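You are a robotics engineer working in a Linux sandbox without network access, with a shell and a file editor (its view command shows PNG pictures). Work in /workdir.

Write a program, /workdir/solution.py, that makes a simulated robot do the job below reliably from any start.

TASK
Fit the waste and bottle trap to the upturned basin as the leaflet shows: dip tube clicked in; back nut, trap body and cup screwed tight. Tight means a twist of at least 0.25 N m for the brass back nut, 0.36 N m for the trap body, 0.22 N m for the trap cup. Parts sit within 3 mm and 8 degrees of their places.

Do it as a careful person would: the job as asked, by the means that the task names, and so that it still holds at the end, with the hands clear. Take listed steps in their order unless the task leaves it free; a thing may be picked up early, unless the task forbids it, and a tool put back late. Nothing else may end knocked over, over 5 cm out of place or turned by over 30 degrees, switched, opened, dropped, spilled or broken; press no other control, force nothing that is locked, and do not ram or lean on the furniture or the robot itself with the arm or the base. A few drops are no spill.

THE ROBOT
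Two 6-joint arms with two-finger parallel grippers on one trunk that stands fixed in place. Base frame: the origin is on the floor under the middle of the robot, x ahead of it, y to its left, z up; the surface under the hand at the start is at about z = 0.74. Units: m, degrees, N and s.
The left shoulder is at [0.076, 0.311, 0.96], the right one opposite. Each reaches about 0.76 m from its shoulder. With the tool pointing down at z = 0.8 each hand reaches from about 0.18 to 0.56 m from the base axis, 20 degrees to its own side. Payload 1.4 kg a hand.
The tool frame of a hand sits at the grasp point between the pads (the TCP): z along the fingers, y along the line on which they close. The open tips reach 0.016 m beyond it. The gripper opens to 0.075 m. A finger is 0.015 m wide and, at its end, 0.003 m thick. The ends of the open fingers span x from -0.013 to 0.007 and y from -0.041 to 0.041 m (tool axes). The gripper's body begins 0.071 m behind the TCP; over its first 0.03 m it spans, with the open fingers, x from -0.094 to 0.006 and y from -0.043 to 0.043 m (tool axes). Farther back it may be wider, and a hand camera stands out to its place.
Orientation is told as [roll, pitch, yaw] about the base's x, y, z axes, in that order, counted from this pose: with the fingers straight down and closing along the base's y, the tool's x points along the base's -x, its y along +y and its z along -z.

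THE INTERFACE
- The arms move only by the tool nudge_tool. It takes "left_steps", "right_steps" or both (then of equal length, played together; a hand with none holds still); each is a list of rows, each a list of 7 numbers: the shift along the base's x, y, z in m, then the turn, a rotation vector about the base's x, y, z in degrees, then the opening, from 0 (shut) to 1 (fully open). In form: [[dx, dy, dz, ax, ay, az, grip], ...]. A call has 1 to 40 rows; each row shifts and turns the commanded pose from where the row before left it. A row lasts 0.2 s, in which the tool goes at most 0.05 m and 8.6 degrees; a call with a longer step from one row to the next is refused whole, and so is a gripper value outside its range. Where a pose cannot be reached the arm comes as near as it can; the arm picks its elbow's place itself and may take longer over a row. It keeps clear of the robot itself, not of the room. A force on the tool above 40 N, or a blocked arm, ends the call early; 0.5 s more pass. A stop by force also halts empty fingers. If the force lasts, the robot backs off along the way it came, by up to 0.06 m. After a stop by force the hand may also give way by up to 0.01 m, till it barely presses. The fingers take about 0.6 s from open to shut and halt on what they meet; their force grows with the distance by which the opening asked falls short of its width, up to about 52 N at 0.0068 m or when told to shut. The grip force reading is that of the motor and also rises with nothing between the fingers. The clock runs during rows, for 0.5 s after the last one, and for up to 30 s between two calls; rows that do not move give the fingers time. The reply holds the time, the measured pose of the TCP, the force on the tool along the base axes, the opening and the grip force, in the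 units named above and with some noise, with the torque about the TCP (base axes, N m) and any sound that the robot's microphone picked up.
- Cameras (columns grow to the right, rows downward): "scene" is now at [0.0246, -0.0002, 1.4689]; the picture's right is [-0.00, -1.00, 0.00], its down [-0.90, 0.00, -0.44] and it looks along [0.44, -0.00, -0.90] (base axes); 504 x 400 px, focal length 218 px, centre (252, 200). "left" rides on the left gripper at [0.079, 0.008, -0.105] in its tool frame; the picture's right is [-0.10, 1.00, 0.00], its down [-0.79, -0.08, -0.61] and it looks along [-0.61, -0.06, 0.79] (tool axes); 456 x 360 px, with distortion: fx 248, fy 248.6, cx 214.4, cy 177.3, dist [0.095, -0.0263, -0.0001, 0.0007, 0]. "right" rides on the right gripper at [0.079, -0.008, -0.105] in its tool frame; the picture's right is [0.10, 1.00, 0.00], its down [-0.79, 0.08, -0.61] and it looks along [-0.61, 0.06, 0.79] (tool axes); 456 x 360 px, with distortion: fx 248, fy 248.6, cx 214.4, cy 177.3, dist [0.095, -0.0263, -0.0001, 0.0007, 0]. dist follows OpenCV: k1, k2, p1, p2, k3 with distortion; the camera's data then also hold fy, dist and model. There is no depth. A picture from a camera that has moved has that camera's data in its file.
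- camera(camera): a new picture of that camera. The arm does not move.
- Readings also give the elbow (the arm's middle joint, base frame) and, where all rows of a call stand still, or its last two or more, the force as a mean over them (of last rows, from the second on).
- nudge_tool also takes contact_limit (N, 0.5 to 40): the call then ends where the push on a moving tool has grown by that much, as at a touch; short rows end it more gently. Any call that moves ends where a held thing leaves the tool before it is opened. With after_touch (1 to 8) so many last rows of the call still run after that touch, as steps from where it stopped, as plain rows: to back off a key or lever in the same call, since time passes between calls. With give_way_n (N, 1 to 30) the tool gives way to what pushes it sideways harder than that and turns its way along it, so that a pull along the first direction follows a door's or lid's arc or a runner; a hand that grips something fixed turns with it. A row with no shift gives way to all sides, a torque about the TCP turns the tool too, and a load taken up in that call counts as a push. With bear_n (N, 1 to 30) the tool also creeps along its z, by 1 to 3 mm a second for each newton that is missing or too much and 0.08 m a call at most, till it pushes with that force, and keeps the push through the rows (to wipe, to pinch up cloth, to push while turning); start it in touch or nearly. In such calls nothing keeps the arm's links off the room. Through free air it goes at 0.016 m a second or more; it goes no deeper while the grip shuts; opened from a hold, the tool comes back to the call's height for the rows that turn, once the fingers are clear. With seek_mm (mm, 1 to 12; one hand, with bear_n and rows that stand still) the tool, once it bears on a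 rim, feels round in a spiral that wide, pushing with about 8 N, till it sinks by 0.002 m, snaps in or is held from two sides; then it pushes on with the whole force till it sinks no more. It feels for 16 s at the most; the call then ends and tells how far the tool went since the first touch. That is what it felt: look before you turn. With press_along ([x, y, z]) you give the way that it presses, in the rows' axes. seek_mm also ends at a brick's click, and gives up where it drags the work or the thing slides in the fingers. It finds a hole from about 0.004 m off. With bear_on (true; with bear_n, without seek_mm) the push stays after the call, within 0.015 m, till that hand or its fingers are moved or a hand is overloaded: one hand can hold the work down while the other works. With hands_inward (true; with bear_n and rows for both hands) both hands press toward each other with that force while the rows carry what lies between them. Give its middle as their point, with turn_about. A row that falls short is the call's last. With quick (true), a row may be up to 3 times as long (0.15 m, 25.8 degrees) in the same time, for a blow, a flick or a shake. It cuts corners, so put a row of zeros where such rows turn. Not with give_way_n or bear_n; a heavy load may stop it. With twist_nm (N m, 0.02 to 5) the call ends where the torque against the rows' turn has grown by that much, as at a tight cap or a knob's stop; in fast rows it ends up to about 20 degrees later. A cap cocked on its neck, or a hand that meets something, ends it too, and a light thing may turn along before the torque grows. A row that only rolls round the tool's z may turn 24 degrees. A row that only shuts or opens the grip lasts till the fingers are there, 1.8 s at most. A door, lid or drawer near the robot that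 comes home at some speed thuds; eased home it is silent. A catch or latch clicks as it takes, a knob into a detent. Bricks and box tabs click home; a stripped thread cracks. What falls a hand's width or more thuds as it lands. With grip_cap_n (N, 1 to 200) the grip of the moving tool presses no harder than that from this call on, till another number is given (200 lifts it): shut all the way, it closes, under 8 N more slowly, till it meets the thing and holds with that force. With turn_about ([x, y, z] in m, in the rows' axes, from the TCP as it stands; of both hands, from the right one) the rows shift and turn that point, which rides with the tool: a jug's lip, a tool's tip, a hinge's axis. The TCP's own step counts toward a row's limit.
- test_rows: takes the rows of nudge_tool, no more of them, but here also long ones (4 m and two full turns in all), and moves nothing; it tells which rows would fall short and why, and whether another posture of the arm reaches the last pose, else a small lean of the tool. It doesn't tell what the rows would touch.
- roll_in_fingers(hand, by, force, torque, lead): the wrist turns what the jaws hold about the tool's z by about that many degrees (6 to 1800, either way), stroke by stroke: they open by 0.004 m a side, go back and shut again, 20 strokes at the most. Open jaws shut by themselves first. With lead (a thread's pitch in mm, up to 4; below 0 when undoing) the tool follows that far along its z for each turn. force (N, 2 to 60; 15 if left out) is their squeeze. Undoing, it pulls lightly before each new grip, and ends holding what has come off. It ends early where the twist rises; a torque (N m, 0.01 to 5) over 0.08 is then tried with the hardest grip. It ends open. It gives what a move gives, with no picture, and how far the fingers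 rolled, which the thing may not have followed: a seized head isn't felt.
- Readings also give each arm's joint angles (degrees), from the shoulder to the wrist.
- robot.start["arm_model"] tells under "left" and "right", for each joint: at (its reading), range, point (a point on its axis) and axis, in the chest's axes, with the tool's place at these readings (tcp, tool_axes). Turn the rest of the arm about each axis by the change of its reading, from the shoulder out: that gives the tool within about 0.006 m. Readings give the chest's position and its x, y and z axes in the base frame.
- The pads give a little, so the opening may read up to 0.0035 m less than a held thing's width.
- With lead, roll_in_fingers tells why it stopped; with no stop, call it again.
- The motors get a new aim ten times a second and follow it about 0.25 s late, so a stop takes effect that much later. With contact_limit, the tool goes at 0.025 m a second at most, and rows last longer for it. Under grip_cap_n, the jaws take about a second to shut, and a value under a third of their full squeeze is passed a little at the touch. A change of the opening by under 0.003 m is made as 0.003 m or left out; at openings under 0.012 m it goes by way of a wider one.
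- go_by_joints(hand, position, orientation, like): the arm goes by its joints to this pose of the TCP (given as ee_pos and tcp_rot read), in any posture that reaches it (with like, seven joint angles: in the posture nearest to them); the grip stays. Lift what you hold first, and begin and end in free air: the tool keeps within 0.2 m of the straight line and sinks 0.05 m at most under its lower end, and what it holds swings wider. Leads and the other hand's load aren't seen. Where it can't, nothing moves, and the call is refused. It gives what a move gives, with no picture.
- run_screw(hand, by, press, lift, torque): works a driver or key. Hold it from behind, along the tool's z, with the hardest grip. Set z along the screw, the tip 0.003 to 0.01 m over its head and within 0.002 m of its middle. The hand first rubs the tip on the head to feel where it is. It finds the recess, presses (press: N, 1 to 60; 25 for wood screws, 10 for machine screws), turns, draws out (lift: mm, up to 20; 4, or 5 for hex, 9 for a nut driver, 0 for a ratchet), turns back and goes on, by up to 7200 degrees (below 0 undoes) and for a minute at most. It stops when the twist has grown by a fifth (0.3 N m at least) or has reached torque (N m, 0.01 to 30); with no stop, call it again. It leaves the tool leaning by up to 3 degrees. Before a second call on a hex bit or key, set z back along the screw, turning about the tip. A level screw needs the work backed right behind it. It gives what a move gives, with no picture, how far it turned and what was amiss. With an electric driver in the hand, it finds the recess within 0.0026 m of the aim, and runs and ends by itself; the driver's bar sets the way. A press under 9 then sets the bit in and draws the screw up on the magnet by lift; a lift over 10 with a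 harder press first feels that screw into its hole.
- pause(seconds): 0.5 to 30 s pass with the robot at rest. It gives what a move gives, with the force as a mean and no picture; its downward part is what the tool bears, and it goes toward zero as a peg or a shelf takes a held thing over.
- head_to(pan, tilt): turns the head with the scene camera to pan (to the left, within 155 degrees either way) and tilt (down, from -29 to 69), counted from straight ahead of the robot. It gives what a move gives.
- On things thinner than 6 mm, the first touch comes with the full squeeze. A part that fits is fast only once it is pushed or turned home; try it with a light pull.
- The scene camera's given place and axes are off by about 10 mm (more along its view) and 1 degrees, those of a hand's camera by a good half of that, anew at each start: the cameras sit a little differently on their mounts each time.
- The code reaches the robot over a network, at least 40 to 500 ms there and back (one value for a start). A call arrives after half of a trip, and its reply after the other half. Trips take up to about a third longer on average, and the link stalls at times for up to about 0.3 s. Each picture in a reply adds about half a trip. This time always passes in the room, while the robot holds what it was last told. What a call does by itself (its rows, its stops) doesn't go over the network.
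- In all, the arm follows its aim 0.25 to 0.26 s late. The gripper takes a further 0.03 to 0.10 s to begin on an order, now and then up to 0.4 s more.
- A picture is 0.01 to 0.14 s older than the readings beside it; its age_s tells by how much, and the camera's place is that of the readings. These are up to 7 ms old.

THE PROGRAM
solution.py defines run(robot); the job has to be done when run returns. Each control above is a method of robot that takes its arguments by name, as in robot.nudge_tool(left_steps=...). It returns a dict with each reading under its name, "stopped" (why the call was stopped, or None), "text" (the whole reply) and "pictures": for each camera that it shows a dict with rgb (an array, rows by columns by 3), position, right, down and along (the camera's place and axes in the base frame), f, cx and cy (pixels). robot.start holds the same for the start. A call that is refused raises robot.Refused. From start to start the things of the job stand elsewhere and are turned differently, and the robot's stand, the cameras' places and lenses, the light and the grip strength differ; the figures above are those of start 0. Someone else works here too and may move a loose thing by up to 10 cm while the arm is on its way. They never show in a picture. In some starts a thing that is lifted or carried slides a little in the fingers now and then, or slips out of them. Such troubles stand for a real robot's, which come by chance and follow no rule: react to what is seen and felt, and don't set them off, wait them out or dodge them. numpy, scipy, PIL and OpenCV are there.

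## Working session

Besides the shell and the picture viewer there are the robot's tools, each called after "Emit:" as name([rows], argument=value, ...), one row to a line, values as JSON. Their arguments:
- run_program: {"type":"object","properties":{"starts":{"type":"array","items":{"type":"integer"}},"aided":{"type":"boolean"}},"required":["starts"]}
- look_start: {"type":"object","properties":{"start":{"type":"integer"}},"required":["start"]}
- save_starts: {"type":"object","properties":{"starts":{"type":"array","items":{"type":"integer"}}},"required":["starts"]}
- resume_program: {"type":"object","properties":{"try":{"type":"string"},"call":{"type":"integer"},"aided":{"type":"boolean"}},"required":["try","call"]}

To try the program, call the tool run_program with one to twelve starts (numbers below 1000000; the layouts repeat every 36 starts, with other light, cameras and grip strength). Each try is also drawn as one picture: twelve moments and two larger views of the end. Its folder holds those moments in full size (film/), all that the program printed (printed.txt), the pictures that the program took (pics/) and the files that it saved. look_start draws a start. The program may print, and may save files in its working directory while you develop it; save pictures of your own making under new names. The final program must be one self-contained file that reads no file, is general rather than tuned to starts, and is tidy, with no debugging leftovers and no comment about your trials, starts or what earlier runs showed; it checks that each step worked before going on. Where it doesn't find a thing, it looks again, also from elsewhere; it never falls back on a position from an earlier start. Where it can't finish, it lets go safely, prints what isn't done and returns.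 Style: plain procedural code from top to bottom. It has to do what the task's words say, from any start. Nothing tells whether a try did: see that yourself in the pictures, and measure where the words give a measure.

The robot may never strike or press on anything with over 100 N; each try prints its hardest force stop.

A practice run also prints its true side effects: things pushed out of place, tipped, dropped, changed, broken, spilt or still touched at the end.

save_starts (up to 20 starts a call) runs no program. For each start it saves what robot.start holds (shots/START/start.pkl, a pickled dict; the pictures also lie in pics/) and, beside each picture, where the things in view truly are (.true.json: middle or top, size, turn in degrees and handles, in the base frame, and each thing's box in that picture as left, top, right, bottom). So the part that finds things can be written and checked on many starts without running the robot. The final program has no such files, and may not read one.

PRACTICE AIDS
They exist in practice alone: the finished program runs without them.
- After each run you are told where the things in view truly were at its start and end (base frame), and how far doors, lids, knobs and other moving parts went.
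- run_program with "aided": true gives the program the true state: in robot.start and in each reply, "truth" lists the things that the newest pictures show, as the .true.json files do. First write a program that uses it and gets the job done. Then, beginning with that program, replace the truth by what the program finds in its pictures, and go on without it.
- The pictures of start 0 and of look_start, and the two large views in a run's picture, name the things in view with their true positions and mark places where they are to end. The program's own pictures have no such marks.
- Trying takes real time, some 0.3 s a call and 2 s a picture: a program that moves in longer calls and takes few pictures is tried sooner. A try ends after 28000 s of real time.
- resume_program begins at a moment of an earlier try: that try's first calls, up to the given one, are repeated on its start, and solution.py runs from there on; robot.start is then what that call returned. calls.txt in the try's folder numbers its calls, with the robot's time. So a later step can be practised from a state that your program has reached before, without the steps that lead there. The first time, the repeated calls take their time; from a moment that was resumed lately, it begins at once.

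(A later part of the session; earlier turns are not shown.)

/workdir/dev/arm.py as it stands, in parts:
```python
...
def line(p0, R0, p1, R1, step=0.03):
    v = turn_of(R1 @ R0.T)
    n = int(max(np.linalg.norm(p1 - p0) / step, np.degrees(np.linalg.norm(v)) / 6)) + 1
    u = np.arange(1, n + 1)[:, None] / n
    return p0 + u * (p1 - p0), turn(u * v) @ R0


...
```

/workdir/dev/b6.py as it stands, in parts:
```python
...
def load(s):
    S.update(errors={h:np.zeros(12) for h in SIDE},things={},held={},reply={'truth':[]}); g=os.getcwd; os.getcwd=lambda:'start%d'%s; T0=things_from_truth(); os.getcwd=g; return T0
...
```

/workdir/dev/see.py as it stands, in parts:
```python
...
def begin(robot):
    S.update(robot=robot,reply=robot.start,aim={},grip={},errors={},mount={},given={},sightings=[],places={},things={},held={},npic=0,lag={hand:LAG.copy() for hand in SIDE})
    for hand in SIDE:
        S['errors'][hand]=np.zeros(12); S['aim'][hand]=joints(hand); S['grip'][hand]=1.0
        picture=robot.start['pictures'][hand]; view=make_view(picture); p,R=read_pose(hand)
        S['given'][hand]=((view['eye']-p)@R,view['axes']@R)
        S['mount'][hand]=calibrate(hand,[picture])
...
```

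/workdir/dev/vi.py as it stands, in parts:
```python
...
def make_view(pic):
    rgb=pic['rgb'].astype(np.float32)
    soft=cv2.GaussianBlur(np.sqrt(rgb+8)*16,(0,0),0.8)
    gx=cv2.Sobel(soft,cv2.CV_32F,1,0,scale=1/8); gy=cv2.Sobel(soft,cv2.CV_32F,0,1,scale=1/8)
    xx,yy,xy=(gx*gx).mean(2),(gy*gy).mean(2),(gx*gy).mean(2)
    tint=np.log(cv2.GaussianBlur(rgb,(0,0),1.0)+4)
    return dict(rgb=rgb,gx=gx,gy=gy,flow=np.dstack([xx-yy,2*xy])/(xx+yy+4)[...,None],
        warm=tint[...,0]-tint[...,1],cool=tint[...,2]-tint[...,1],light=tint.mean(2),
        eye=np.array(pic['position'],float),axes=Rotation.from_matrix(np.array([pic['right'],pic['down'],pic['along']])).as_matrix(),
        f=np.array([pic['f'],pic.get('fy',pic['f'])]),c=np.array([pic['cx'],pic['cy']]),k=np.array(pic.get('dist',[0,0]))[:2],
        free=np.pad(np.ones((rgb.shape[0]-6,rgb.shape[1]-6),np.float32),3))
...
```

View /workdir/dev/z.png

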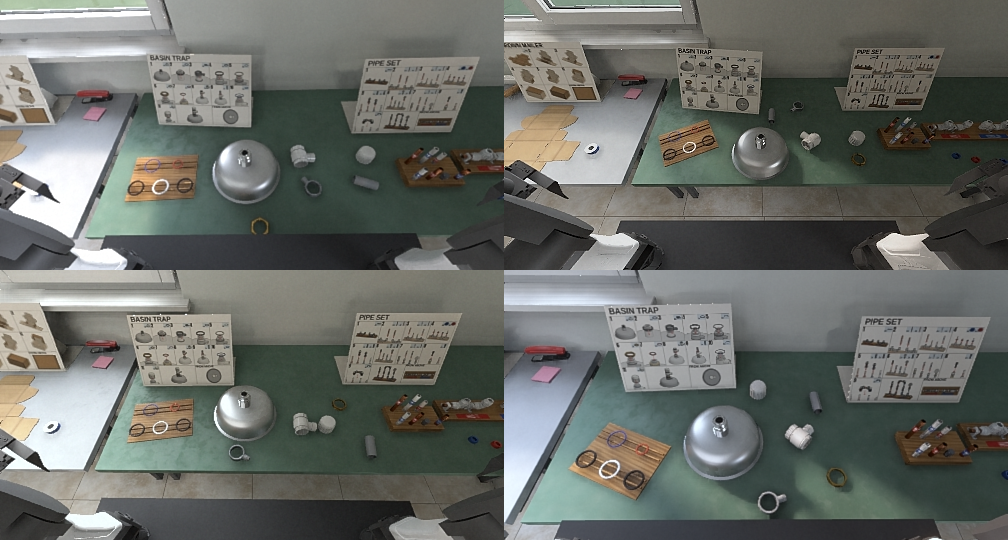

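```bash
mkdir -p /workdir/src; cd /workdir; cat > src/s1_arm.py <<'E'
"""Fits the waste and the bottle trap to the upturned basin, in the leaflet's order."""
import cv2
import numpy as np
from scipy.optimize import least_squares
from scipy.spatial.transform import Rotation

UP = np.array([0.0, 0.0, 1.0])
TABLE = 0.74
OPEN = 0.075
SIDE = {'left': 1.0, 'right': -1.0}
S = {}  # what is known of the robot and the table


# ---------------------------------------------------------------- geometry

def unit(v):
    return v / np.linalg.norm(v, axis=-1, keepdims=True).clip(1e-12)


def turn(v):
    v = np.asarray(v, float)
    return Rotation.from_rotvec(v.reshape(-1, 3)).as_matrix().reshape(v.shape + (3,))


def turn_of(R):
    return Rotation.from_matrix(R).as_rotvec()


def yawed(degrees):
    a = np.radians(np.asarray(degrees, float))
    c, s, zero = np.cos(a), np.sin(a), np.zeros_like(a)
    return np.stack([c, -s, zero, s, c, zero, zero, zero, zero + 1], -1).reshape(a.shape + (3, 3))


def yaw_of(v):
    return np.degrees(np.arctan2(v[..., 1], v[..., 0]))


def lean_of(v):
    """Degrees between a direction and the vertical."""
    return np.degrees(np.arccos(abs(v[..., 2]).clip(0, 1)))


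def wrap(degrees):
    return (degrees + 180) % 360 - 180


def apply(R, v):
    return (R @ np.asarray(v)[..., None])[..., 0]


def apart(a, b):
    """Distance as seen from above."""
    return np.linalg.norm((a - b)[..., :2], axis=-1)


def at_height(p, z):
    return p * [1, 1, 0] + np.asarray(z)[..., None] * UP


def combine(*values):
    """Every combination of the given values, as one flat array for each."""
    return [grid.ravel() for grid in np.meshgrid(*[np.asarray(v, float) for v in values])]


# ---------------------------------------------------------------- arm model

DOWN_POSE = np.diag([-1.0, 1.0, -1.0])
SHOULDER = {hand: np.array([0.06, 0.3 * side, 0.96]) for hand, side in SIDE.items()}
UPPER, FORE, FORE_BEND, WRIST = 0.264, np.hypot(0.245, 0.06), np.arctan2(0.06, 0.245), 0.074
ROLL_TO_TCP = np.array([0.044, 0.0, 0.1663])
Q_LOW = np.radians([-148, -88, 24, -88, 2, -118])
Q_HIGH = np.radians([173, 118, 175, 88, 178, 118])
ERROR_SCALE = np.r_[np.radians([0.7, 2.5, 2.5, 3, 1.5, 2]), [0.001] * 3, np.radians([1.5, 1, 1])]


def tilted(heading, tilt):
    """Tool axes with the closing line level and the fingers leaning toward the heading."""
    return yawed(heading) @ turn(np.radians(np.asarray(tilt, float))[..., None] * [0, -1, 0]) @ DOWN_POSE


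def heading_of(R):
    return wrap(yaw_of(R[..., 1]) - 90)


def bearing(hand, p):
    return yaw_of(p - SHOULDER[hand])


def arm_points(hand, q):
    """Elbow, wrist and the centre of the hand's joints. Joints: swing, shoulder, elbow, pitch, lean, roll."""
    swing, shoulder, elbow, wrist = np.moveaxis(q, -1, 0)[:4]
    fore, pitch = shoulder + elbow - np.pi / 2 - FORE_BEND, shoulder + elbow + wrist - np.pi
    out = 0.02 + np.cumsum([UPPER * np.sin(shoulder), FORE * np.cos(fore), -WRIST * np.sin(pitch)], 0)
    z = np.cumsum([UPPER * np.cos(shoulder), -FORE * np.sin(fore), -WRIST * np.cos(pitch)], 0)
    return SHOULDER[hand] + np.stack([out * np.cos(swing), out * np.sin(swing), z], -1)


def forward(hand, q):
    angles = np.stack([q[..., 0], q[..., 1:4].sum(-1) - np.pi, np.pi / 2 - q[..., 4]], -1)
    R = Rotation.from_euler('ZYX', angles).as_matrix() @ yawed(-np.degrees(q[..., 5])) @ DOWN_POSE
    return arm_points(hand, q)[2] + R @ ROLL_TO_TCP, R


def inverse(hand, p, R):
    centre = p - R @ ROLL_TO_TCP - SHOULDER[hand]
    swing = yaw_of(centre)
    M = yawed(-swing) @ R @ DOWN_POSE
    pitch = np.arctan2(M[..., 0, 2], M[..., 2, 2])
    pitch = np.where(pitch > 2, pitch - 2 * np.pi, pitch)
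    out = np.hypot(centre[..., 0], centre[..., 1]) - 0.02 + WRIST * np.sin(pitch)
    z = centre[..., 2] + WRIST * np.cos(pitch)
    bend = np.arccos(np.clip((out ** 2 + z ** 2 - UPPER ** 2 - FORE ** 2) / (2 * UPPER * FORE), -1, 1))
    shoulder = np.arctan2(out, z) - np.arctan2(FORE * np.sin(bend), UPPER + FORE * np.cos(bend))
    elbow = bend + FORE_BEND
    lean = np.pi / 2 + np.arcsin(np.clip(M[..., 1, 2], -1, 1))
    roll = -np.arctan2(M[..., 1, 0], M[..., 1, 1])
    return np.stack([np.radians(swing), shoulder, elbow, pitch + np.pi - shoulder - elbow, lean, roll], -1)


def margin(q):
    return np.degrees(np.minimum(q - Q_LOW, Q_HIGH - q).min(-1))


def joint_error(q, errors):
    """What the joints truly differ from their readings: zero offsets and sag under the arm's weight."""
    d = np.zeros_like(q) + errors[:6]
    d[..., 1] += errors[9] * np.sin(q[..., 1])
    d[..., 2] += errors[10] * np.sin(q[..., 1] + q[..., 2] - FORE_BEND)
    d[..., 3] += errors[11] * np.sin(q[..., 1:4].sum(-1)) * np.sin(q[..., 4])
    return d


def true_pose(hand, q, errors=None):
    errors = S['errors'][hand] if errors is None else errors
    p, R = forward(hand, q + joint_error(q, errors))
    return p + R @ errors[6:9], R


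def solve(hand, p, R):
    """Joint readings at which the tool truly has this pose."""
    errors = S['errors'][hand]
    q = inverse(hand, p - R @ errors[6:9], R)
    return q - joint_error(q - joint_error(q, errors), errors)


def read_pose(hand):
    R = Rotation.from_euler('xyz', S['reply'][hand + '_tcp_rot'], degrees=True).as_matrix() @ DOWN_POSE
    return np.array(S['reply'][hand + '_ee_pos'], float), R


def joints(hand):
    return inverse(hand, *read_pose(hand))


def pose(hand):
    return true_pose(hand, joints(hand))


def width(hand):
    return S['reply'][hand + '_grip_width']


def twist(hand):
    """Torque that resists a clockwise turn about the vertical through the tool."""
    return S['reply'][hand + '_wrist_torque'][2]


# ---------------------------------------------------------------- moving

SAG = np.radians([0, -0.21, -0.17, 0, 0, 0])
FRICTION = np.radians([0.42, -0.08, 0.99, 0.86, 0.81, 0.69])
FRICTION_PER_METRE = np.radians([0, 3.66, 0, 0, 0, 0])
LEAST_MOVE = np.radians([1.0, -1.2, 1.5, -1.5, 1.5, 1.5])


def send(hand, aims, rest=3, **options):
    """Play joint aims as rows of the tool. False if the arm was stopped or fell short."""
    rows, (p0, R0) = [], forward(hand, S['aim'][hand])
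    for aim in aims:
        p, R = forward(hand, aim)
        step = np.r_[p - p0, np.degrees(turn_of(R @ R0.T))]
        n = int(max(np.linalg.norm(step[:3]) / 0.049, np.linalg.norm(step[3:]) / 8.5)) + 1
        rows += [[*(step / n).tolist(), S['grip'][hand]]] * n
        p0, R0, S['aim'][hand] = p, R, aim
    rows += [[0, 0, 0, 0, 0, 0, S['grip'][hand]]] * rest
    S['heard'] = ''
    for first in range(0, len(rows), 40):
        reply = S['reply'] = S['robot'].nudge_tool(**{hand + '_steps': rows[first:first + 40]}, **options)
        note(reply)  # dev
        S['heard'] += reply['text']
        if reply['stopped'] or 'as far as the arm can' in reply['text']:
            S['aim'][hand] = joints(hand)
            return False
    return True


def follow(hand, qs, bias=0.0, **options):
    """Go through joint postures, leading each joint by as much as friction makes it trail."""
    last, aims = joints(hand), []
    lead = S['aim'][hand] - last
    for q in qs:
        step = np.where(abs(q - last) > np.radians(0.04), q - last, 0)
        friction = FRICTION + FRICTION_PER_METRE * apart(arm_points(hand, q)[2], SHOULDER[hand])
        lead = np.where(step != 0, SAG + np.sign(step) * friction + bias, lead)
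        last = last + step
        aims.append(q + lead)
    return send(hand, aims, **options)


def go(hand, p, R, step=0.01, **options):
    """Go in a straight line."""
    p0, R0 = pose(hand)
    v = turn_of(R @ R0.T)
    n = int(max(np.linalg.norm(p - p0) / step, np.degrees(np.linalg.norm(v)) / 6)) + 1
    u = np.arange(1, n + 1)[:, None] / n
    qs = solve(hand, p0 + u * (p - p0), turn(u * v) @ R0)
    return follow(hand, qs.clip(Q_LOW + 0.03, Q_HIGH - 0.03), **options)


def lift(hand, height):
    p, R = pose(hand)
    return go(hand, p + UP * height, R)


def helix(p, R, axis, degrees, rises):
    """A pose turned about a vertical axis and raised."""
    Y = yawed(degrees)
    return axis + apply(Y, p - axis) + np.asarray(rises)[..., None] * UP, Y @ R


def stroke(hand, p, R, axis, height=0.03, through=0.0, bias=0.0, **options):
    """Come down to a pose, and on through it if asked, with a slight turn about a vertical axis.

    Every joint is then under way, so none sticks and the hand yields to small sideways forces.
    Returns by how much the joints missed the end.
    """
    rises = np.linspace(height, -through, int((height + through) / 0.003) + 2)
    for rate in (500, 250, -250, 0):
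        qs = solve(hand, *helix(p, R, axis, rises.clip(-0.03, 0.03) * rate, rises))
        if margin(qs).min() > 2:
            break
    span = qs[0] - solve(hand, p, R)
    way = np.sign(np.where(abs(span) > np.radians(0.3), span, LEAST_MOVE))
    qs += (rises.clip(0) / height)[:, None] * (way * np.maximum(abs(span), abs(LEAST_MOVE)) - span)
    there = np.linspace(joints(hand), qs[0], 4)[1:]
    follow(hand, np.vstack([there, qs[:1], qs]).clip(Q_LOW + 0.03, Q_HIGH - 0.03), bias, **options)
    return qs[-1] - joints(hand)


def set_grip(hand, opening, force=200, rows=4):
    S['grip'][hand] = float(np.clip(opening / OPEN, 0, 1))
    send(hand, [], rest=rows, grip_cap_n=force)
    return width(hand)
E
cat > src/s2_vision.py <<'E'
# ---------------------------------------------------------------- shapes of the parts

def ring(inner, outer, foot, top):
    return [(inner, foot), (outer, foot), (outer, top), (inner, top)]


def solid(profile, branch_at=None, hexagon=False, smooth=(), oval=(1, 1)):
    """A turned solid from its corners (radius, height) in mm, anticlockwise. A branch lies along the part's x."""
    P = np.array(profile, float)
    low = P[:, 1].min() - 50
    air = np.ones((int(np.ptp(P[:, 1]) * 4) + 401, int(P[:, 0].max() * 4) + 201), np.uint8)
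    cv2.fillPoly(air, [np.round((P - [0, low]) * 64).astype(np.int32)], 0, shift=4)
    gap = (cv2.distanceTransform(air, cv2.DIST_L2, 5) - cv2.distanceTransform(1 - air, cv2.DIST_L2, 5)) / 4000
    axes = np.eye(3) if branch_at is None else turn([0, np.pi / 2, 0])
    return dict(P=P / 1000, gap=gap, low=low / 1000, origin=UP * (branch_at or 0) / 1000, axes=axes,
                hexagon=hexagon, smooth=smooth, oval=np.r_[oval, 1])


ROUND = [(28 + 2 * np.sin(a), 2 - 2 * np.cos(a)) for a in (np.arange(12) + 0.5) * np.pi / 6]
SHAPE = dict(
    rubber=[solid(ring(24, 29.5, 0.7, 5.3))],
    white=[solid(ring(24, 29.5, 0.6, 2.4))],
    red=[solid(ring(14, 20, 0.6, 2.4))],
    blue=[solid(ROUND, smooth=range(12))],
    collar=[solid(ring(24, 29, 0.5, 19.5)), solid(ring(7.2, 9.2, 28, 51.5), branch_at=10)],
    nut=[solid(ring(23.7, 29.5, 0, 1.8)), solid(ring(23.7, 26.5, 1, 11), hexagon=True)],
    tube=[solid(ring(14.3, 16.1, 0.3, 79.7))],
    cup=[solid([(26, 0), (30, 0), (30, 37.5), (25.2, 46), (0, 46), (0, 43), (26, 43)])],
    body=[solid([(21.2, 0), (26.9, 0), (26.9, 15), (23.8, 15), (23.8, 18.5), (29.1, 22.5), (29.1, 57.5),
                 (26, 57.5), (26, 70), (22.1, 70)]),
          solid([(14, 26), (16.6, 26), (16.6, 39.7), (17.5, 39.7), (17.5, 58), (14, 58)], branch_at=39)],
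    waste=[solid([(12, -62), (22.4, -62), (22.4, -16), (19.6, -15.5), (19.6, -2.7), (14, -2.7), (14, 0), (12, 0)])],
    basin=[solid([(0, -132), (132, -132), (132, -130), (124, -130), (120, -112), (110, -90), (95, -76), (70, -67),
                  (40, -63), (0, -62)], smooth=range(4, 9))])
HEX_FROM = 0.0245  # radius beyond which the nut is six-sided


def kind(key):
    return key.split()[-1]


def hex_stretch(angle):
    return 1 / np.cos((angle + np.pi / 6) % (np.pi / 3) - np.pi / 6)


def distance(shape, c, A, X):
    """Distance of points from a shape at (c, A): below zero inside it, 5 cm at the most."""
    gap = np.full(X.shape[:-1], 0.05)
    for s in shape:
        L = ((X - c) @ A - s['origin']) @ s['axes'] / s['oval']
        r = np.hypot(L[..., 0], L[..., 1])
        if s['hexagon']:
            r = np.maximum(r / hex_stretch(np.arctan2(L[..., 1], L[..., 0])), np.minimum(r, HEX_FROM))
        i = ((L[..., 2] - s['low']) * 4000 + 0.5).astype(int).clip(0, s['gap'].shape[0] - 1)
        j = (r * 4000 + 0.5).astype(int).clip(0, s['gap'].shape[1] - 1)
        gap = np.minimum(gap, s['gap'][i, j])
    return gap


def solid_edges(s, eye):
    """Rims and side lines of a solid that face the eye: points, tangents, outward directions (zero on creases)."""
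    P, edges = s['P'], []
    side = np.roll(P, -1, 0) - P
    face = unit(np.c_[side[:, 1], -side[:, 0]])
    for i, (r, z) in enumerate(P):
        n = int(2 * np.pi * r / 0.003)
        if n:
            a = (np.arange(n) + 0.5) * 2 * np.pi / n
            x = np.c_[r * np.cos(a), r * np.sin(a), np.full(n, z)]
            if s['hexagon'] and r > HEX_FROM:
                x[:, :2] *= hex_stretch(a)[:, None]
                a = np.round(a / (np.pi / 3)) * np.pi / 3
            n0, n1 = [np.c_[f[0] * np.cos(a), f[0] * np.sin(a), np.full(n, f[1])] for f in (face[i - 1], face[i])]
            seen0, seen1 = (n0 * (eye - x)).sum(1) > 0, (n1 * (eye - x)).sum(1) > 0
            convex = face[i - 1, 0] * face[i, 1] > face[i - 1, 1] * face[i, 0]
            keep = (seen0 ^ seen1) & convex if i in s['smooth'] else seen0 | seen1 if convex else seen0 & seen1
            outward = (n0 + n1) * (seen0 ^ seen1)[:, None]
            edges.append((x[keep], np.c_[-np.sin(a), np.cos(a), 0 * a][keep], outward[keep]))
        n = int(np.linalg.norm(side[i]) / 0.003 + 0.5)
        if n and face[i, 0] > 0.05 and not s['hexagon']:
            cos = (face[i, 0] * r + face[i, 1] * (z - eye[2])) / (face[i, 0] * np.hypot(*eye[:2]) + 1e-9)
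            along = P[i] + (np.arange(n)[:, None] + 0.5) / n * side[i]
            for sign in (-1, 1) if abs(cos) < 1 else ():
                a = np.arctan2(eye[1], eye[0]) + sign * np.arccos(cos)
                plane = np.array([[np.cos(a), np.sin(a), 0], UP])
                edges.append((along @ plane, np.tile(unit(side[i]) @ plane, (n, 1)), np.tile(face[i] @ plane, (n, 1))))
    return [np.concatenate(v) for v in zip(*edges)]


def outline(shape, c, A, eye, others=()):
    """The edges of a shape that neither it nor the other shapes hide from the eye."""
    edges = []
    for s in shape:
        B, origin = A @ s['axes'], c + A @ s['origin']
        X, T, O = solid_edges(s, (eye - origin) @ B)
        edges.append((X * s['oval'] @ B.T + origin, T * s['oval'] @ B.T, O @ B.T))
    X, T, O = [np.concatenate(v) for v in zip(*edges)]
    steps = np.r_[np.arange(0.0005, 0.02, 0.001), np.arange(0.02, 0.09, 0.002)]
    sight = X[:, None] + unit(eye - X)[:, None] * steps[:, None]
    seen = np.all([distance(*thing, sight).min(1) > -0.0003 for thing in [(shape, c, A), *others]], 0)
    return X[seen], T[seen], O[seen]


# ---------------------------------------------------------------- pictures

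def edge_maps(image):
    gx, gy = [cv2.Sobel(image, cv2.CV_32F, *d, scale=1 / 8).reshape(*image.shape[:2], -1) for d in ((1, 0), (0, 1))]
    xx, yy, xy = (gx * gx).mean(2), (gy * gy).mean(2), (gx * gy).mean(2)
    return dict(gx=gx, gy=gy, flow=np.dstack([xx - yy, 2 * xy]) / (xx + yy + 4)[..., None])


def make_view(picture):
    rgb = picture['rgb'].astype(np.float32)
    tint = np.log(cv2.GaussianBlur(rgb, (0, 0), 1.0) + 4)
    return dict(edge_maps(cv2.GaussianBlur(np.sqrt(rgb + 8) * 16, (0, 0), 0.8)), grey=rgb.mean(2),
                warm=tint[..., 0] - tint[..., 1], cool=tint[..., 2] - tint[..., 1], light=tint.mean(2),
                eye=np.array(picture['position'], float),
                axes=Rotation.from_matrix([picture['right'], picture['down'], picture['along']]).as_matrix(),
                f=np.array([picture['f'], picture.get('fy', picture['f'])]),
                centre=np.array([picture['cx'], picture['cy']]), k=np.array(picture.get('dist', [0, 0]))[:2],
                free=np.pad(np.ones(np.subtract(rgb.shape[:2], 6), np.float32), 3))


def project(view, X):
    v = (X - view['eye']) @ view['axes'].T
    u = v[..., :2] / v[..., 2:].clip(0.005)
    r2 = (u * u).sum(-1, keepdims=True).clip(0, 2.5)
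    return u * (1 + view['k'][0] * r2 + view['k'][1] * r2 * r2) * view['f'] + view['centre']


def ray(view, px):
    u = bent = (np.asarray(px, float) - view['centre']) / view['f']
    for _ in range(6):
        r2 = (u * u).sum(-1, keepdims=True)
        u = bent / (1 + view['k'][0] * r2 + view['k'][1] * r2 * r2)
    return unit(np.concatenate([u, np.ones_like(u[..., :1])], -1) @ view['axes'])


def on_level(view, px, z):
    d = ray(view, px)
    return view['eye'] + d * (z - view['eye'][2]) / d[..., 2:]


def sample(image, px, how=cv2.INTER_LINEAR):
    flat = px.reshape(-1, 2).astype(np.float32)
    grid = np.pad(flat, ((0, 1024 - len(flat) % 1024), (0, 0))).reshape(-1, 1024, 2)
    values = cv2.remap(image, grid, None, how).reshape((-1,) + image.shape[2:])
    return values[:len(flat)].reshape(px.shape[:-1] + image.shape[2:])


def flatten(view, X, T, O):
    """Edge points in the picture, with their outward normals."""
    px = project(view, X)
    n = unit(project(view, X + T * 1e-4) - px)[..., ::-1] * [1, -1]
    inward = ((project(view, X + O * 1e-4) - px) * n).sum(-1, keepdims=True) < 0
    return px, np.where(inward, -n, n)


def find_edges(view, px, n, reach):
    """How far along its normal each point is from an edge in the picture, and how sure that is."""
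    steps = np.arange(-reach - 0.5, reach + 0.51, 0.5)
    gx, gy = [sample(view[g], px[:, None] + steps[:, None] * n[:, None], cv2.INTER_CUBIC) for g in ('gx', 'gy')]
    nx, ny = n[:, 0, None, None], n[:, 1, None, None]
    along, across = [np.sqrt((g ** 2).mean(2)) for g in (gx * nx + gy * ny, gy * nx - gx * ny)]
    peak = (along[:, 1:-1] >= along[:, :-2]) & (along[:, 1:-1] > along[:, 2:])
    power = (along - 1.2 * across)[:, 1:-1].clip(0) * peak
    row, best = np.arange(len(px)), (np.sqrt(power) * np.exp(-0.5 * (steps[1:-1] / reach) ** 2)).argmax(1)
    a, b, c = [along[row, best + k] for k in range(3)]
    sure = power[row, best] ** 2 / (power[row, best] ** 2 + 4) * (sample(view['free'], px) > 0.99)
    return steps[best + 1] + 0.25 * ((a - c) / (a - 2 * b + c - 1e-6)).clip(-1, 1), sure


def slopes(view, X, n, c):
    """How the edge points move along their normals as the shape shifts and turns about c."""
    px = project(view, X)
    G = np.stack([((project(view, X + d * 1e-5) - px) * n).sum(1) * 1e5 for d in np.eye(3)], 1)
    return np.c_[G, np.cross(X - c, G)]


def refine(view, shape, c, A, loose, others=()):
    """Fit an outline to the picture's edges. loose: the expected error of place (m) and of turn (degrees)."""
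    c0, A0 = c, A
    W = np.diag(1 / np.r_[np.broadcast_to(loose[0], 3), np.radians(np.broadcast_to(loose[1], 3))] ** 2)
    for reach in (4, 3, 2, 1.5, 1.5):
        X, T, O = outline(shape, c, A, view['eye'], others)
        px, n = flatten(view, X, T, O)
        off, sure = find_edges(view, px, n, reach)
        J, worth = slopes(view, X, n, c), np.where(O.any(1), 1, 0.6)
        away, d = np.r_[c - c0, turn_of(A @ A0.T)], np.zeros(6)
        for _ in range(6):
            w = sure * worth / (1 + ((off - J @ d) / (0.3 * reach)) ** 2) ** 2
            d = np.linalg.solve(J.T @ (J * w[:, None]) + W, J.T @ (w * off) - W @ away)
        c, A = c + d[:3], turn(d[3:]) @ A
    seen = worth * (sample(view['free'], px) > 0.99)
    fit = dict(c=c, A=A, match=(sure * worth * (abs(off - J @ d) < 0.8)).sum() / (seen.sum() + 3), seen=seen.sum())
    fit['dbg'] = px, w  # dev
    return fit


def search(view, shape, c, turns, span, depths, cue=None, others=(), keep=4):
    """Slide an outline over the picture; cue is a map that is high on the thing. Gives the best (score, c, A)."""
    rise = view['flow'] * 0
    if cue is not None:
        cue = cv2.GaussianBlur(cue, (0, 0), 1.2)
        rise = np.dstack([cv2.Sobel(cue, cv2.CV_32F, *d, scale=1 / 8) for d in ((1, 0), (0, 1))])
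        rise /= np.sqrt((rise * rise).sum(2, keepdims=True) + 0.02 ** 2)
    maps = np.dstack([cv2.GaussianBlur(view['flow'], (0, 0), 1.0) * 1.4, rise, np.full_like(view['free'], -0.15)])
    m = int(span * view['f'][0] / np.linalg.norm(c - view['eye'])) + 1
    maps, found = np.pad(maps * view['free'][..., None], ((2 * m, 2 * m), (2 * m, 2 * m), (0, 0))), []
    for A in turns:
        edges = outline(shape, c, A, view['eye'], others)
        X, T, O = [v[::max(1, len(v) // 130)] for v in edges]
        worth = np.where(O.any(1), 1, 0.5)
        for depth in depths:
            c1 = view['eye'] + (c - view['eye']) * depth
            px, n = flatten(view, X + c1 - c, T, O)
            weights = np.c_[(n[:, 0] ** 2 - n[:, 1] ** 2) * worth, 2 * n[:, 0] * n[:, 1] * worth,
                            -n * O.any(1)[:, None], worth].astype(np.float32)
            score = np.zeros((2 * m + 1, 2 * m + 1), np.float32)
            for (x, y), weight in zip(np.round(px).astype(int) + 2 * m, weights):
                if m <= x < maps.shape[1] - m and m <= y < maps.shape[0] - m:
                    score += maps[y - m:y + m + 1, x - m:x + m + 1] @ weight
            y, x = np.unravel_index(score.argmax(), score.shape)
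            d0, d = unit(c1 - view['eye']), ray(view, project(view, c1) + [x - m, y - m])
            found.append((score.max() / (worth.sum() + 1e-6) + 0.15, view['eye'] + d * np.linalg.norm(c1 - view['eye']),
                          turn(np.cross(d0, d) * 0.5) @ A))
    best = []
    for score, c1, A1 in sorted(found, key=lambda f: -f[0]):
        if all(np.linalg.norm(project(view, c1) - project(view, c2)) > 4 or np.linalg.norm(turn_of(A1 @ A2.T)) > 0.3
               for _, c2, A2 in best):
            best.append((score, c1, A1))
    return best[:keep]


def locate(view, name, c, turns, span=0.025, loose=(0.02, 8), others=(), depths=(0.9, 0.95, 1, 1.05, 1.1), shape=None):
    """The best fit of a part's outline near where it is expected."""
    shape = shape or SHAPE[name]
    cue = view['cool'] - view['warm'] if name == 'blue' else view['warm'] * (-1 if name in ('rubber', 'white') else 1)
    if name in ('red', 'blue'):
        view = dict(view, **edge_maps(cue * 96))
    fits = [dict(refine(view, shape, c1, A1, loose, others), score=score)
            for score, c1, A1 in search(view, shape, c, turns, span, depths, cue, others)]
    fit = max(fits, key=lambda f: f['match'] + 0.5 * f['score'])
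    show_fit(view, name, fit)  # dev
    return fit


# ---------------------------------------------------------------- hand cameras and the arms' errors

FINGER = np.array([(-38.6, 0, -30.6), (-18.9, 0, 0), (-5.9, 0, 14.8), (-2.4, 0, 15.6), (6, 1.5, 19.3),
                   (7.4, 6.3, -14.1), (8.7, 12.6, -32.9), (10.3, 19.5, -54), (14.5, 16.7, -64.5)]) / 1000
FINGER_ROOT = np.array([(14, 20, -70), (-20, 30, -70), (-60, 0, -55)]) / 1000
PALM = np.array([(8, -90, -66), (8, 0, -66), (8, 90, -66), (8, 90, -120), (8, 0, -160), (8, -90, -120)]) / 1000


def find_mount(hand, views):
    """Where a camera truly sits on its hand, from the outline of the open fingers."""
    s = SIDE[hand]
    eye = np.array([0.079, 0.008 * s, -0.105])
    axes = Rotation.from_matrix([[-0.1 * s, 0.995, 0], [-0.787, -0.079 * s, -0.612], [-0.609, -0.061 * s, 0.791]])
    camera, X, T = dict(views[0], eye=eye, axes=axes.as_matrix()), [], []
    for sign in (1, -1):
        corners = (FINGER + [0, OPEN / 2, 0]) * [1, sign, 1]
        for a, b in zip(corners, corners[1:]):
            n = max(2, int(np.linalg.norm(b - a) / 0.002))
            X.append(a + (b - a) * (np.arange(n)[:, None] + 0.5) / n)
            T.append(np.tile(unit(b - a), (n, 1)))
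    X, T = np.concatenate(X), np.concatenate(T)
    shifts = np.stack(combine(*[np.arange(-0.018, 0.0181, 0.0012)] * 3), 1)
    flow = sample(cv2.GaussianBlur(sum(v['flow'] for v in views), (0, 0), 0.8), project(camera, X[::3] + shifts[:, None]))
    nx, ny = flatten(camera, X, T, T * 0)[1][::3].T
    c, A = shifts[(flow[..., 0] * (nx * nx - ny * ny) + flow[..., 1] * 2 * nx * ny).mean(1).argmax()], np.eye(3)
    W = np.diag(1 / np.repeat([0.006, 0.008], 3) ** 2)
    for reach in (3, 3, 2, 2, 1.5, 1.5):
        px, n = flatten(camera, X @ A.T + c, T @ A.T, T * 0)
        J = np.tile(slopes(camera, X @ A.T + c, n, c), (len(views), 1))
        off, sure = map(np.concatenate, zip(*[find_edges(v, px, n, reach) for v in views]))
        w = sure / (1 + (off / (0.4 * reach)) ** 2) ** 2 * 3 / len(views)
        d = np.linalg.solve(J.T @ (J * w[:, None]) + W, J.T @ (w * off) - W @ np.r_[c, turn_of(A)])
        c, A = c + d[:3], turn(d[3:]) @ A
    say('mount', hand, (c * 1e3).round(1), '%.2f' % (sure * (abs(off) < 0.8)).mean())  # dev
    return (eye - c) @ A, camera['axes'] @ A


def placed(view):
    """A hand camera's view, put where the camera truly was by what is now known of the arm."""
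    p, R = true_pose(view['hand'], view['q'])
    eye, axes = S['mount'][view['hand']]
    return dict(view, p=p, R=R, eye=p + R @ eye, axes=axes @ R.T)


def mask_hand(view, opening):
    free = view['free'].copy()
    finger = np.vstack([FINGER, FINGER_ROOT]) + [0, opening / 2, 0]
    for corners in (finger, finger * [1, -1, 1], PALM):
        cv2.fillPoly(free, [np.round(project(view, corners @ view['R'].T + view['p'])).astype(np.int32)], 0)
    return dict(view, free=cv2.erode(free, np.ones((5, 5), np.uint8)))


def look(hand):
    reply = S['robot'].camera(camera=hand)
    view = make_view(reply['pictures'][hand])
    eye, axes = S['told mount'][hand]
    R = view['axes'].T @ axes
    view.update(hand=hand, q=inverse(hand, view['eye'] - R @ eye, R))
    keep_picture(view, reply)  # dev
    return mask_hand(placed(view), width(hand))


def learn(view, label, point, level, normal=None, trust=1.0):
    """Keep a sighting of a point at a known height, and fit the arms' errors to all sightings.

    Sightings with the same label are of the same point; normal is a direction that is truly vertical.
    Gives the point in the corrected frame.
    """
    seen = (point - view['p']) @ view['R']
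    upright = np.zeros(3) if normal is None else normal @ view['R']
    S['sightings'].append((view['hand'], view['q'], seen, upright, label, level, trust))
    hands, qs, points, normals, labels, levels, trusts = map(np.array, zip(*S['sightings']))
    same = (labels[:, None] == labels) * trusts ** 2
    same /= same.sum(1, keepdims=True)

    def misfit(u):
        X, N, anchors = np.zeros_like(points), np.zeros_like(points), [u]
        for hand, errors in zip(SIDE, u.reshape(2, -1) * ERROR_SCALE):
            mine, home = hands == hand, np.radians([-15 * SIDE[hand], 15, 110, 55, 90, 0])
            p, R = true_pose(hand, np.vstack([qs[mine], home]), errors)
            X[mine], N[mine] = p[:-1] + apply(R[:-1], points[mine]), apply(R[:-1], normals[mine])
            anchors.append((p[-1] - forward(hand, home)[0]) / 0.004)
        off = (np.c_[(X - at_height(same @ X, levels)) * 1000, np.degrees(N[:, :2]) * 2] * trusts[:, None]).ravel()
        return np.concatenate(anchors + [off / (1 + (off / 2.5) ** 2) ** 0.25])

    u = least_squares(misfit, np.concatenate([S['errors'][hand] / ERROR_SCALE for hand in SIDE]), max_nfev=8).x
    S['errors'] = dict(zip(SIDE, u.reshape(2, -1) * ERROR_SCALE))
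    view = placed(view)
    return view['p'] + view['R'] @ seen
E
cat > build.py <<'E'
import sys,glob,re
def text(final,tail=None):
    fs=sorted(glob.glob('/workdir/src/s[0-9]*.py')); t='\n\n'.join(open(f).read() for f in fs)
    if final: return ''.join(l for l in t.splitlines(True) if not l.rstrip().endswith('# dev'))
    return t+'\n\n'+open('/workdir/src/devtools.py').read()+('\n\n'+open(tail).read() if tail else '')
if __name__=='__main__':
    a=sys.argv[1:]
    open('/workdir/solution.py','w').write(text(a==['final'],a[0] if a and a!=['final'] else None))
    open('/workdir/dev/sol.py','w').write(text(False))
E
cat > src/devtools.py <<'E'
import pickle,os,time
np.set_printoptions(precision=4,suppress=True,linewidth=170)
DEV=dict(n=0,calls=0,quiet=False,truth=[])
SH={'upturned steel basin':'basin','brass back nut':'nut','grey overflow collar':'collar','trap body':'body','grey dip tube':'tube','trap cup':'cup','white plastic washer':'white','small red washer':'red','blue sealing ring':'blue','thick rubber washer':'rubber','washer board':'board'}
def say(*a):
    if DEV['quiet']=='print': print(*a)
    elif not DEV['quiet']:
        with open('log.txt','a') as f: print(*a,file=f)
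def mm(v): return '['+' '.join('%.1f'%x for x in np.ravel(v)*1e3)+']'
STD=('stops so far','t:','left_','right_','chest','head pan','left joints','right joints')
def note(r):
    DEV['calls']+=1; x=' | '.join(l for l in r['text'].split('\n') if l and not l.startswith(STD))
    if x not in('','done','ok'): say('   !! c%d'%DEV['calls'],x.replace('; the commanded pose is now the measured one','').replace('the torque grew by the amount asked','twist')[:200])
def keep_picture(view,reply):
    DEV['n']+=1; DEV['calls']+=1; view['n']=DEV['n']; h=view.get('hand','scene')
    if 'truth' in reply: DEV['truth']=reply['truth']
    pickle.dump(dict(pic=reply['pictures'][h],truth=reply.get('truth'),tag='',hand=h,q=view.get('q'),width=width(h) if h in SIDE else 0,state={k:S.get(k) for k in('mount','errors','things','held','board','axis','fitted')}),open('v%03d.pkl'%DEV['n'],'wb'))
def show_fit(view,name,fit):
    if DEV['quiet']: return
    with open('fits.pkl','ab') as f: pickle.dump((view['n'],name,fit['c'],fit['A'],fit['match'],*fit['dbg']),f)
def tr(name,near=None):
    c=[t for t in DEV['truth'] if SH.get(t['name'])==name]
    if near is not None: c.sort(key=lambda t:np.linalg.norm(np.array(t['centre'])-near))
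    return c[0] if c else None
def true_rel(name,z):
    b=tr('basin')
    if b is None: return ''
    t=tr(name,np.r_[b['centre'][:2],z])
    return '' if t is None else '{%s t%d y%d}'%(' '.join('%.0f'%x for x in (np.array(t['centre'])-np.array(b['centre'])*[1,1,0])*1e3),t['tilt'],t['yaw'])
def checkpoint(tag):
    say('== %s call %d t%.0f'%(tag,DEV['calls'],S['reply']['t'])); pickle.dump(({k:v for k,v in S.items() if k!='robot'},dict(DEV)),open('state_%d.pkl'%DEV['calls'],'wb'))
def restore(robot,run,call):
    import glob
    s,d=pickle.load(open(sorted(glob.glob('/workdir/runs/%s*/state_%d.pkl'%(run,call)))[-1],'rb')); S.update(s,robot=robot); DEV.update(d,n=0)
def load_view(run,n):
    import glob
    d=pickle.load(open(sorted(glob.glob('/workdir/runs/%s*/v%03d.pkl'%(run,n)))[-1],'rb')); S.update({k:v for k,v in d['state'].items() if v is not None}); DEV['truth']=d['truth'] or []
    v=dict(make_view(d['pic']),n=n,rgb=d['pic']['rgb'])
    return v if d['hand']=='scene' else mask_hand(placed(dict(v,hand=d['hand'],q=d['q'])),d['width'])
E
python3 build.py; cat > dev/d1.py <<'E'
import sys; sys.path.insert(0,'/workdir/dev')
from sol import *
DEV['quiet']='print'
ims=[]
for s in (1,4,8,10,13,17,22,31):
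    v=make_view(pickle.load(open(f'/workdir/shots/{s}/start.pkl','rb'))['pictures']['scene'])
    G=np.stack(np.meshgrid(np.arange(0.85,0.12,-0.005),np.arange(0.75,-0.8,-0.005),[0.75],indexing='ij'),-1)[:,:,0]; px=project(v,G)
    w,c=sample(v['warm'],px),sample(v['cool'],px); g=-(w+c)/2
    t=(w<np.percentile(w,35))&(c<w+0.35); w0,c0=np.median(w[t]),np.median(c[t]); print(s,'%.2f %.2f'%(w0,c0),end=' | ')
    ims.append(np.hstack([(128+(w-w0)*400).clip(0,255),(128+(c-c0)*400).clip(0,255)]).astype(np.uint8))
cv2.imwrite('/workdir/dev/z.png',np.vstack([np.hstack(ims[i:i+2]) for i in range(0,8,2)]))
E
python3 dev/d1.py
```

```text
1 -0.15 -0.10 | 4 -0.21 -0.12 | 8 -0.20 -0.12 | 10 -0.15 -0.11 | 13 -0.12 -0.15 | 17 -0.16 -0.16 | 22 -0.13 -0.14 | 31 -0.23 -0.08 | 
```

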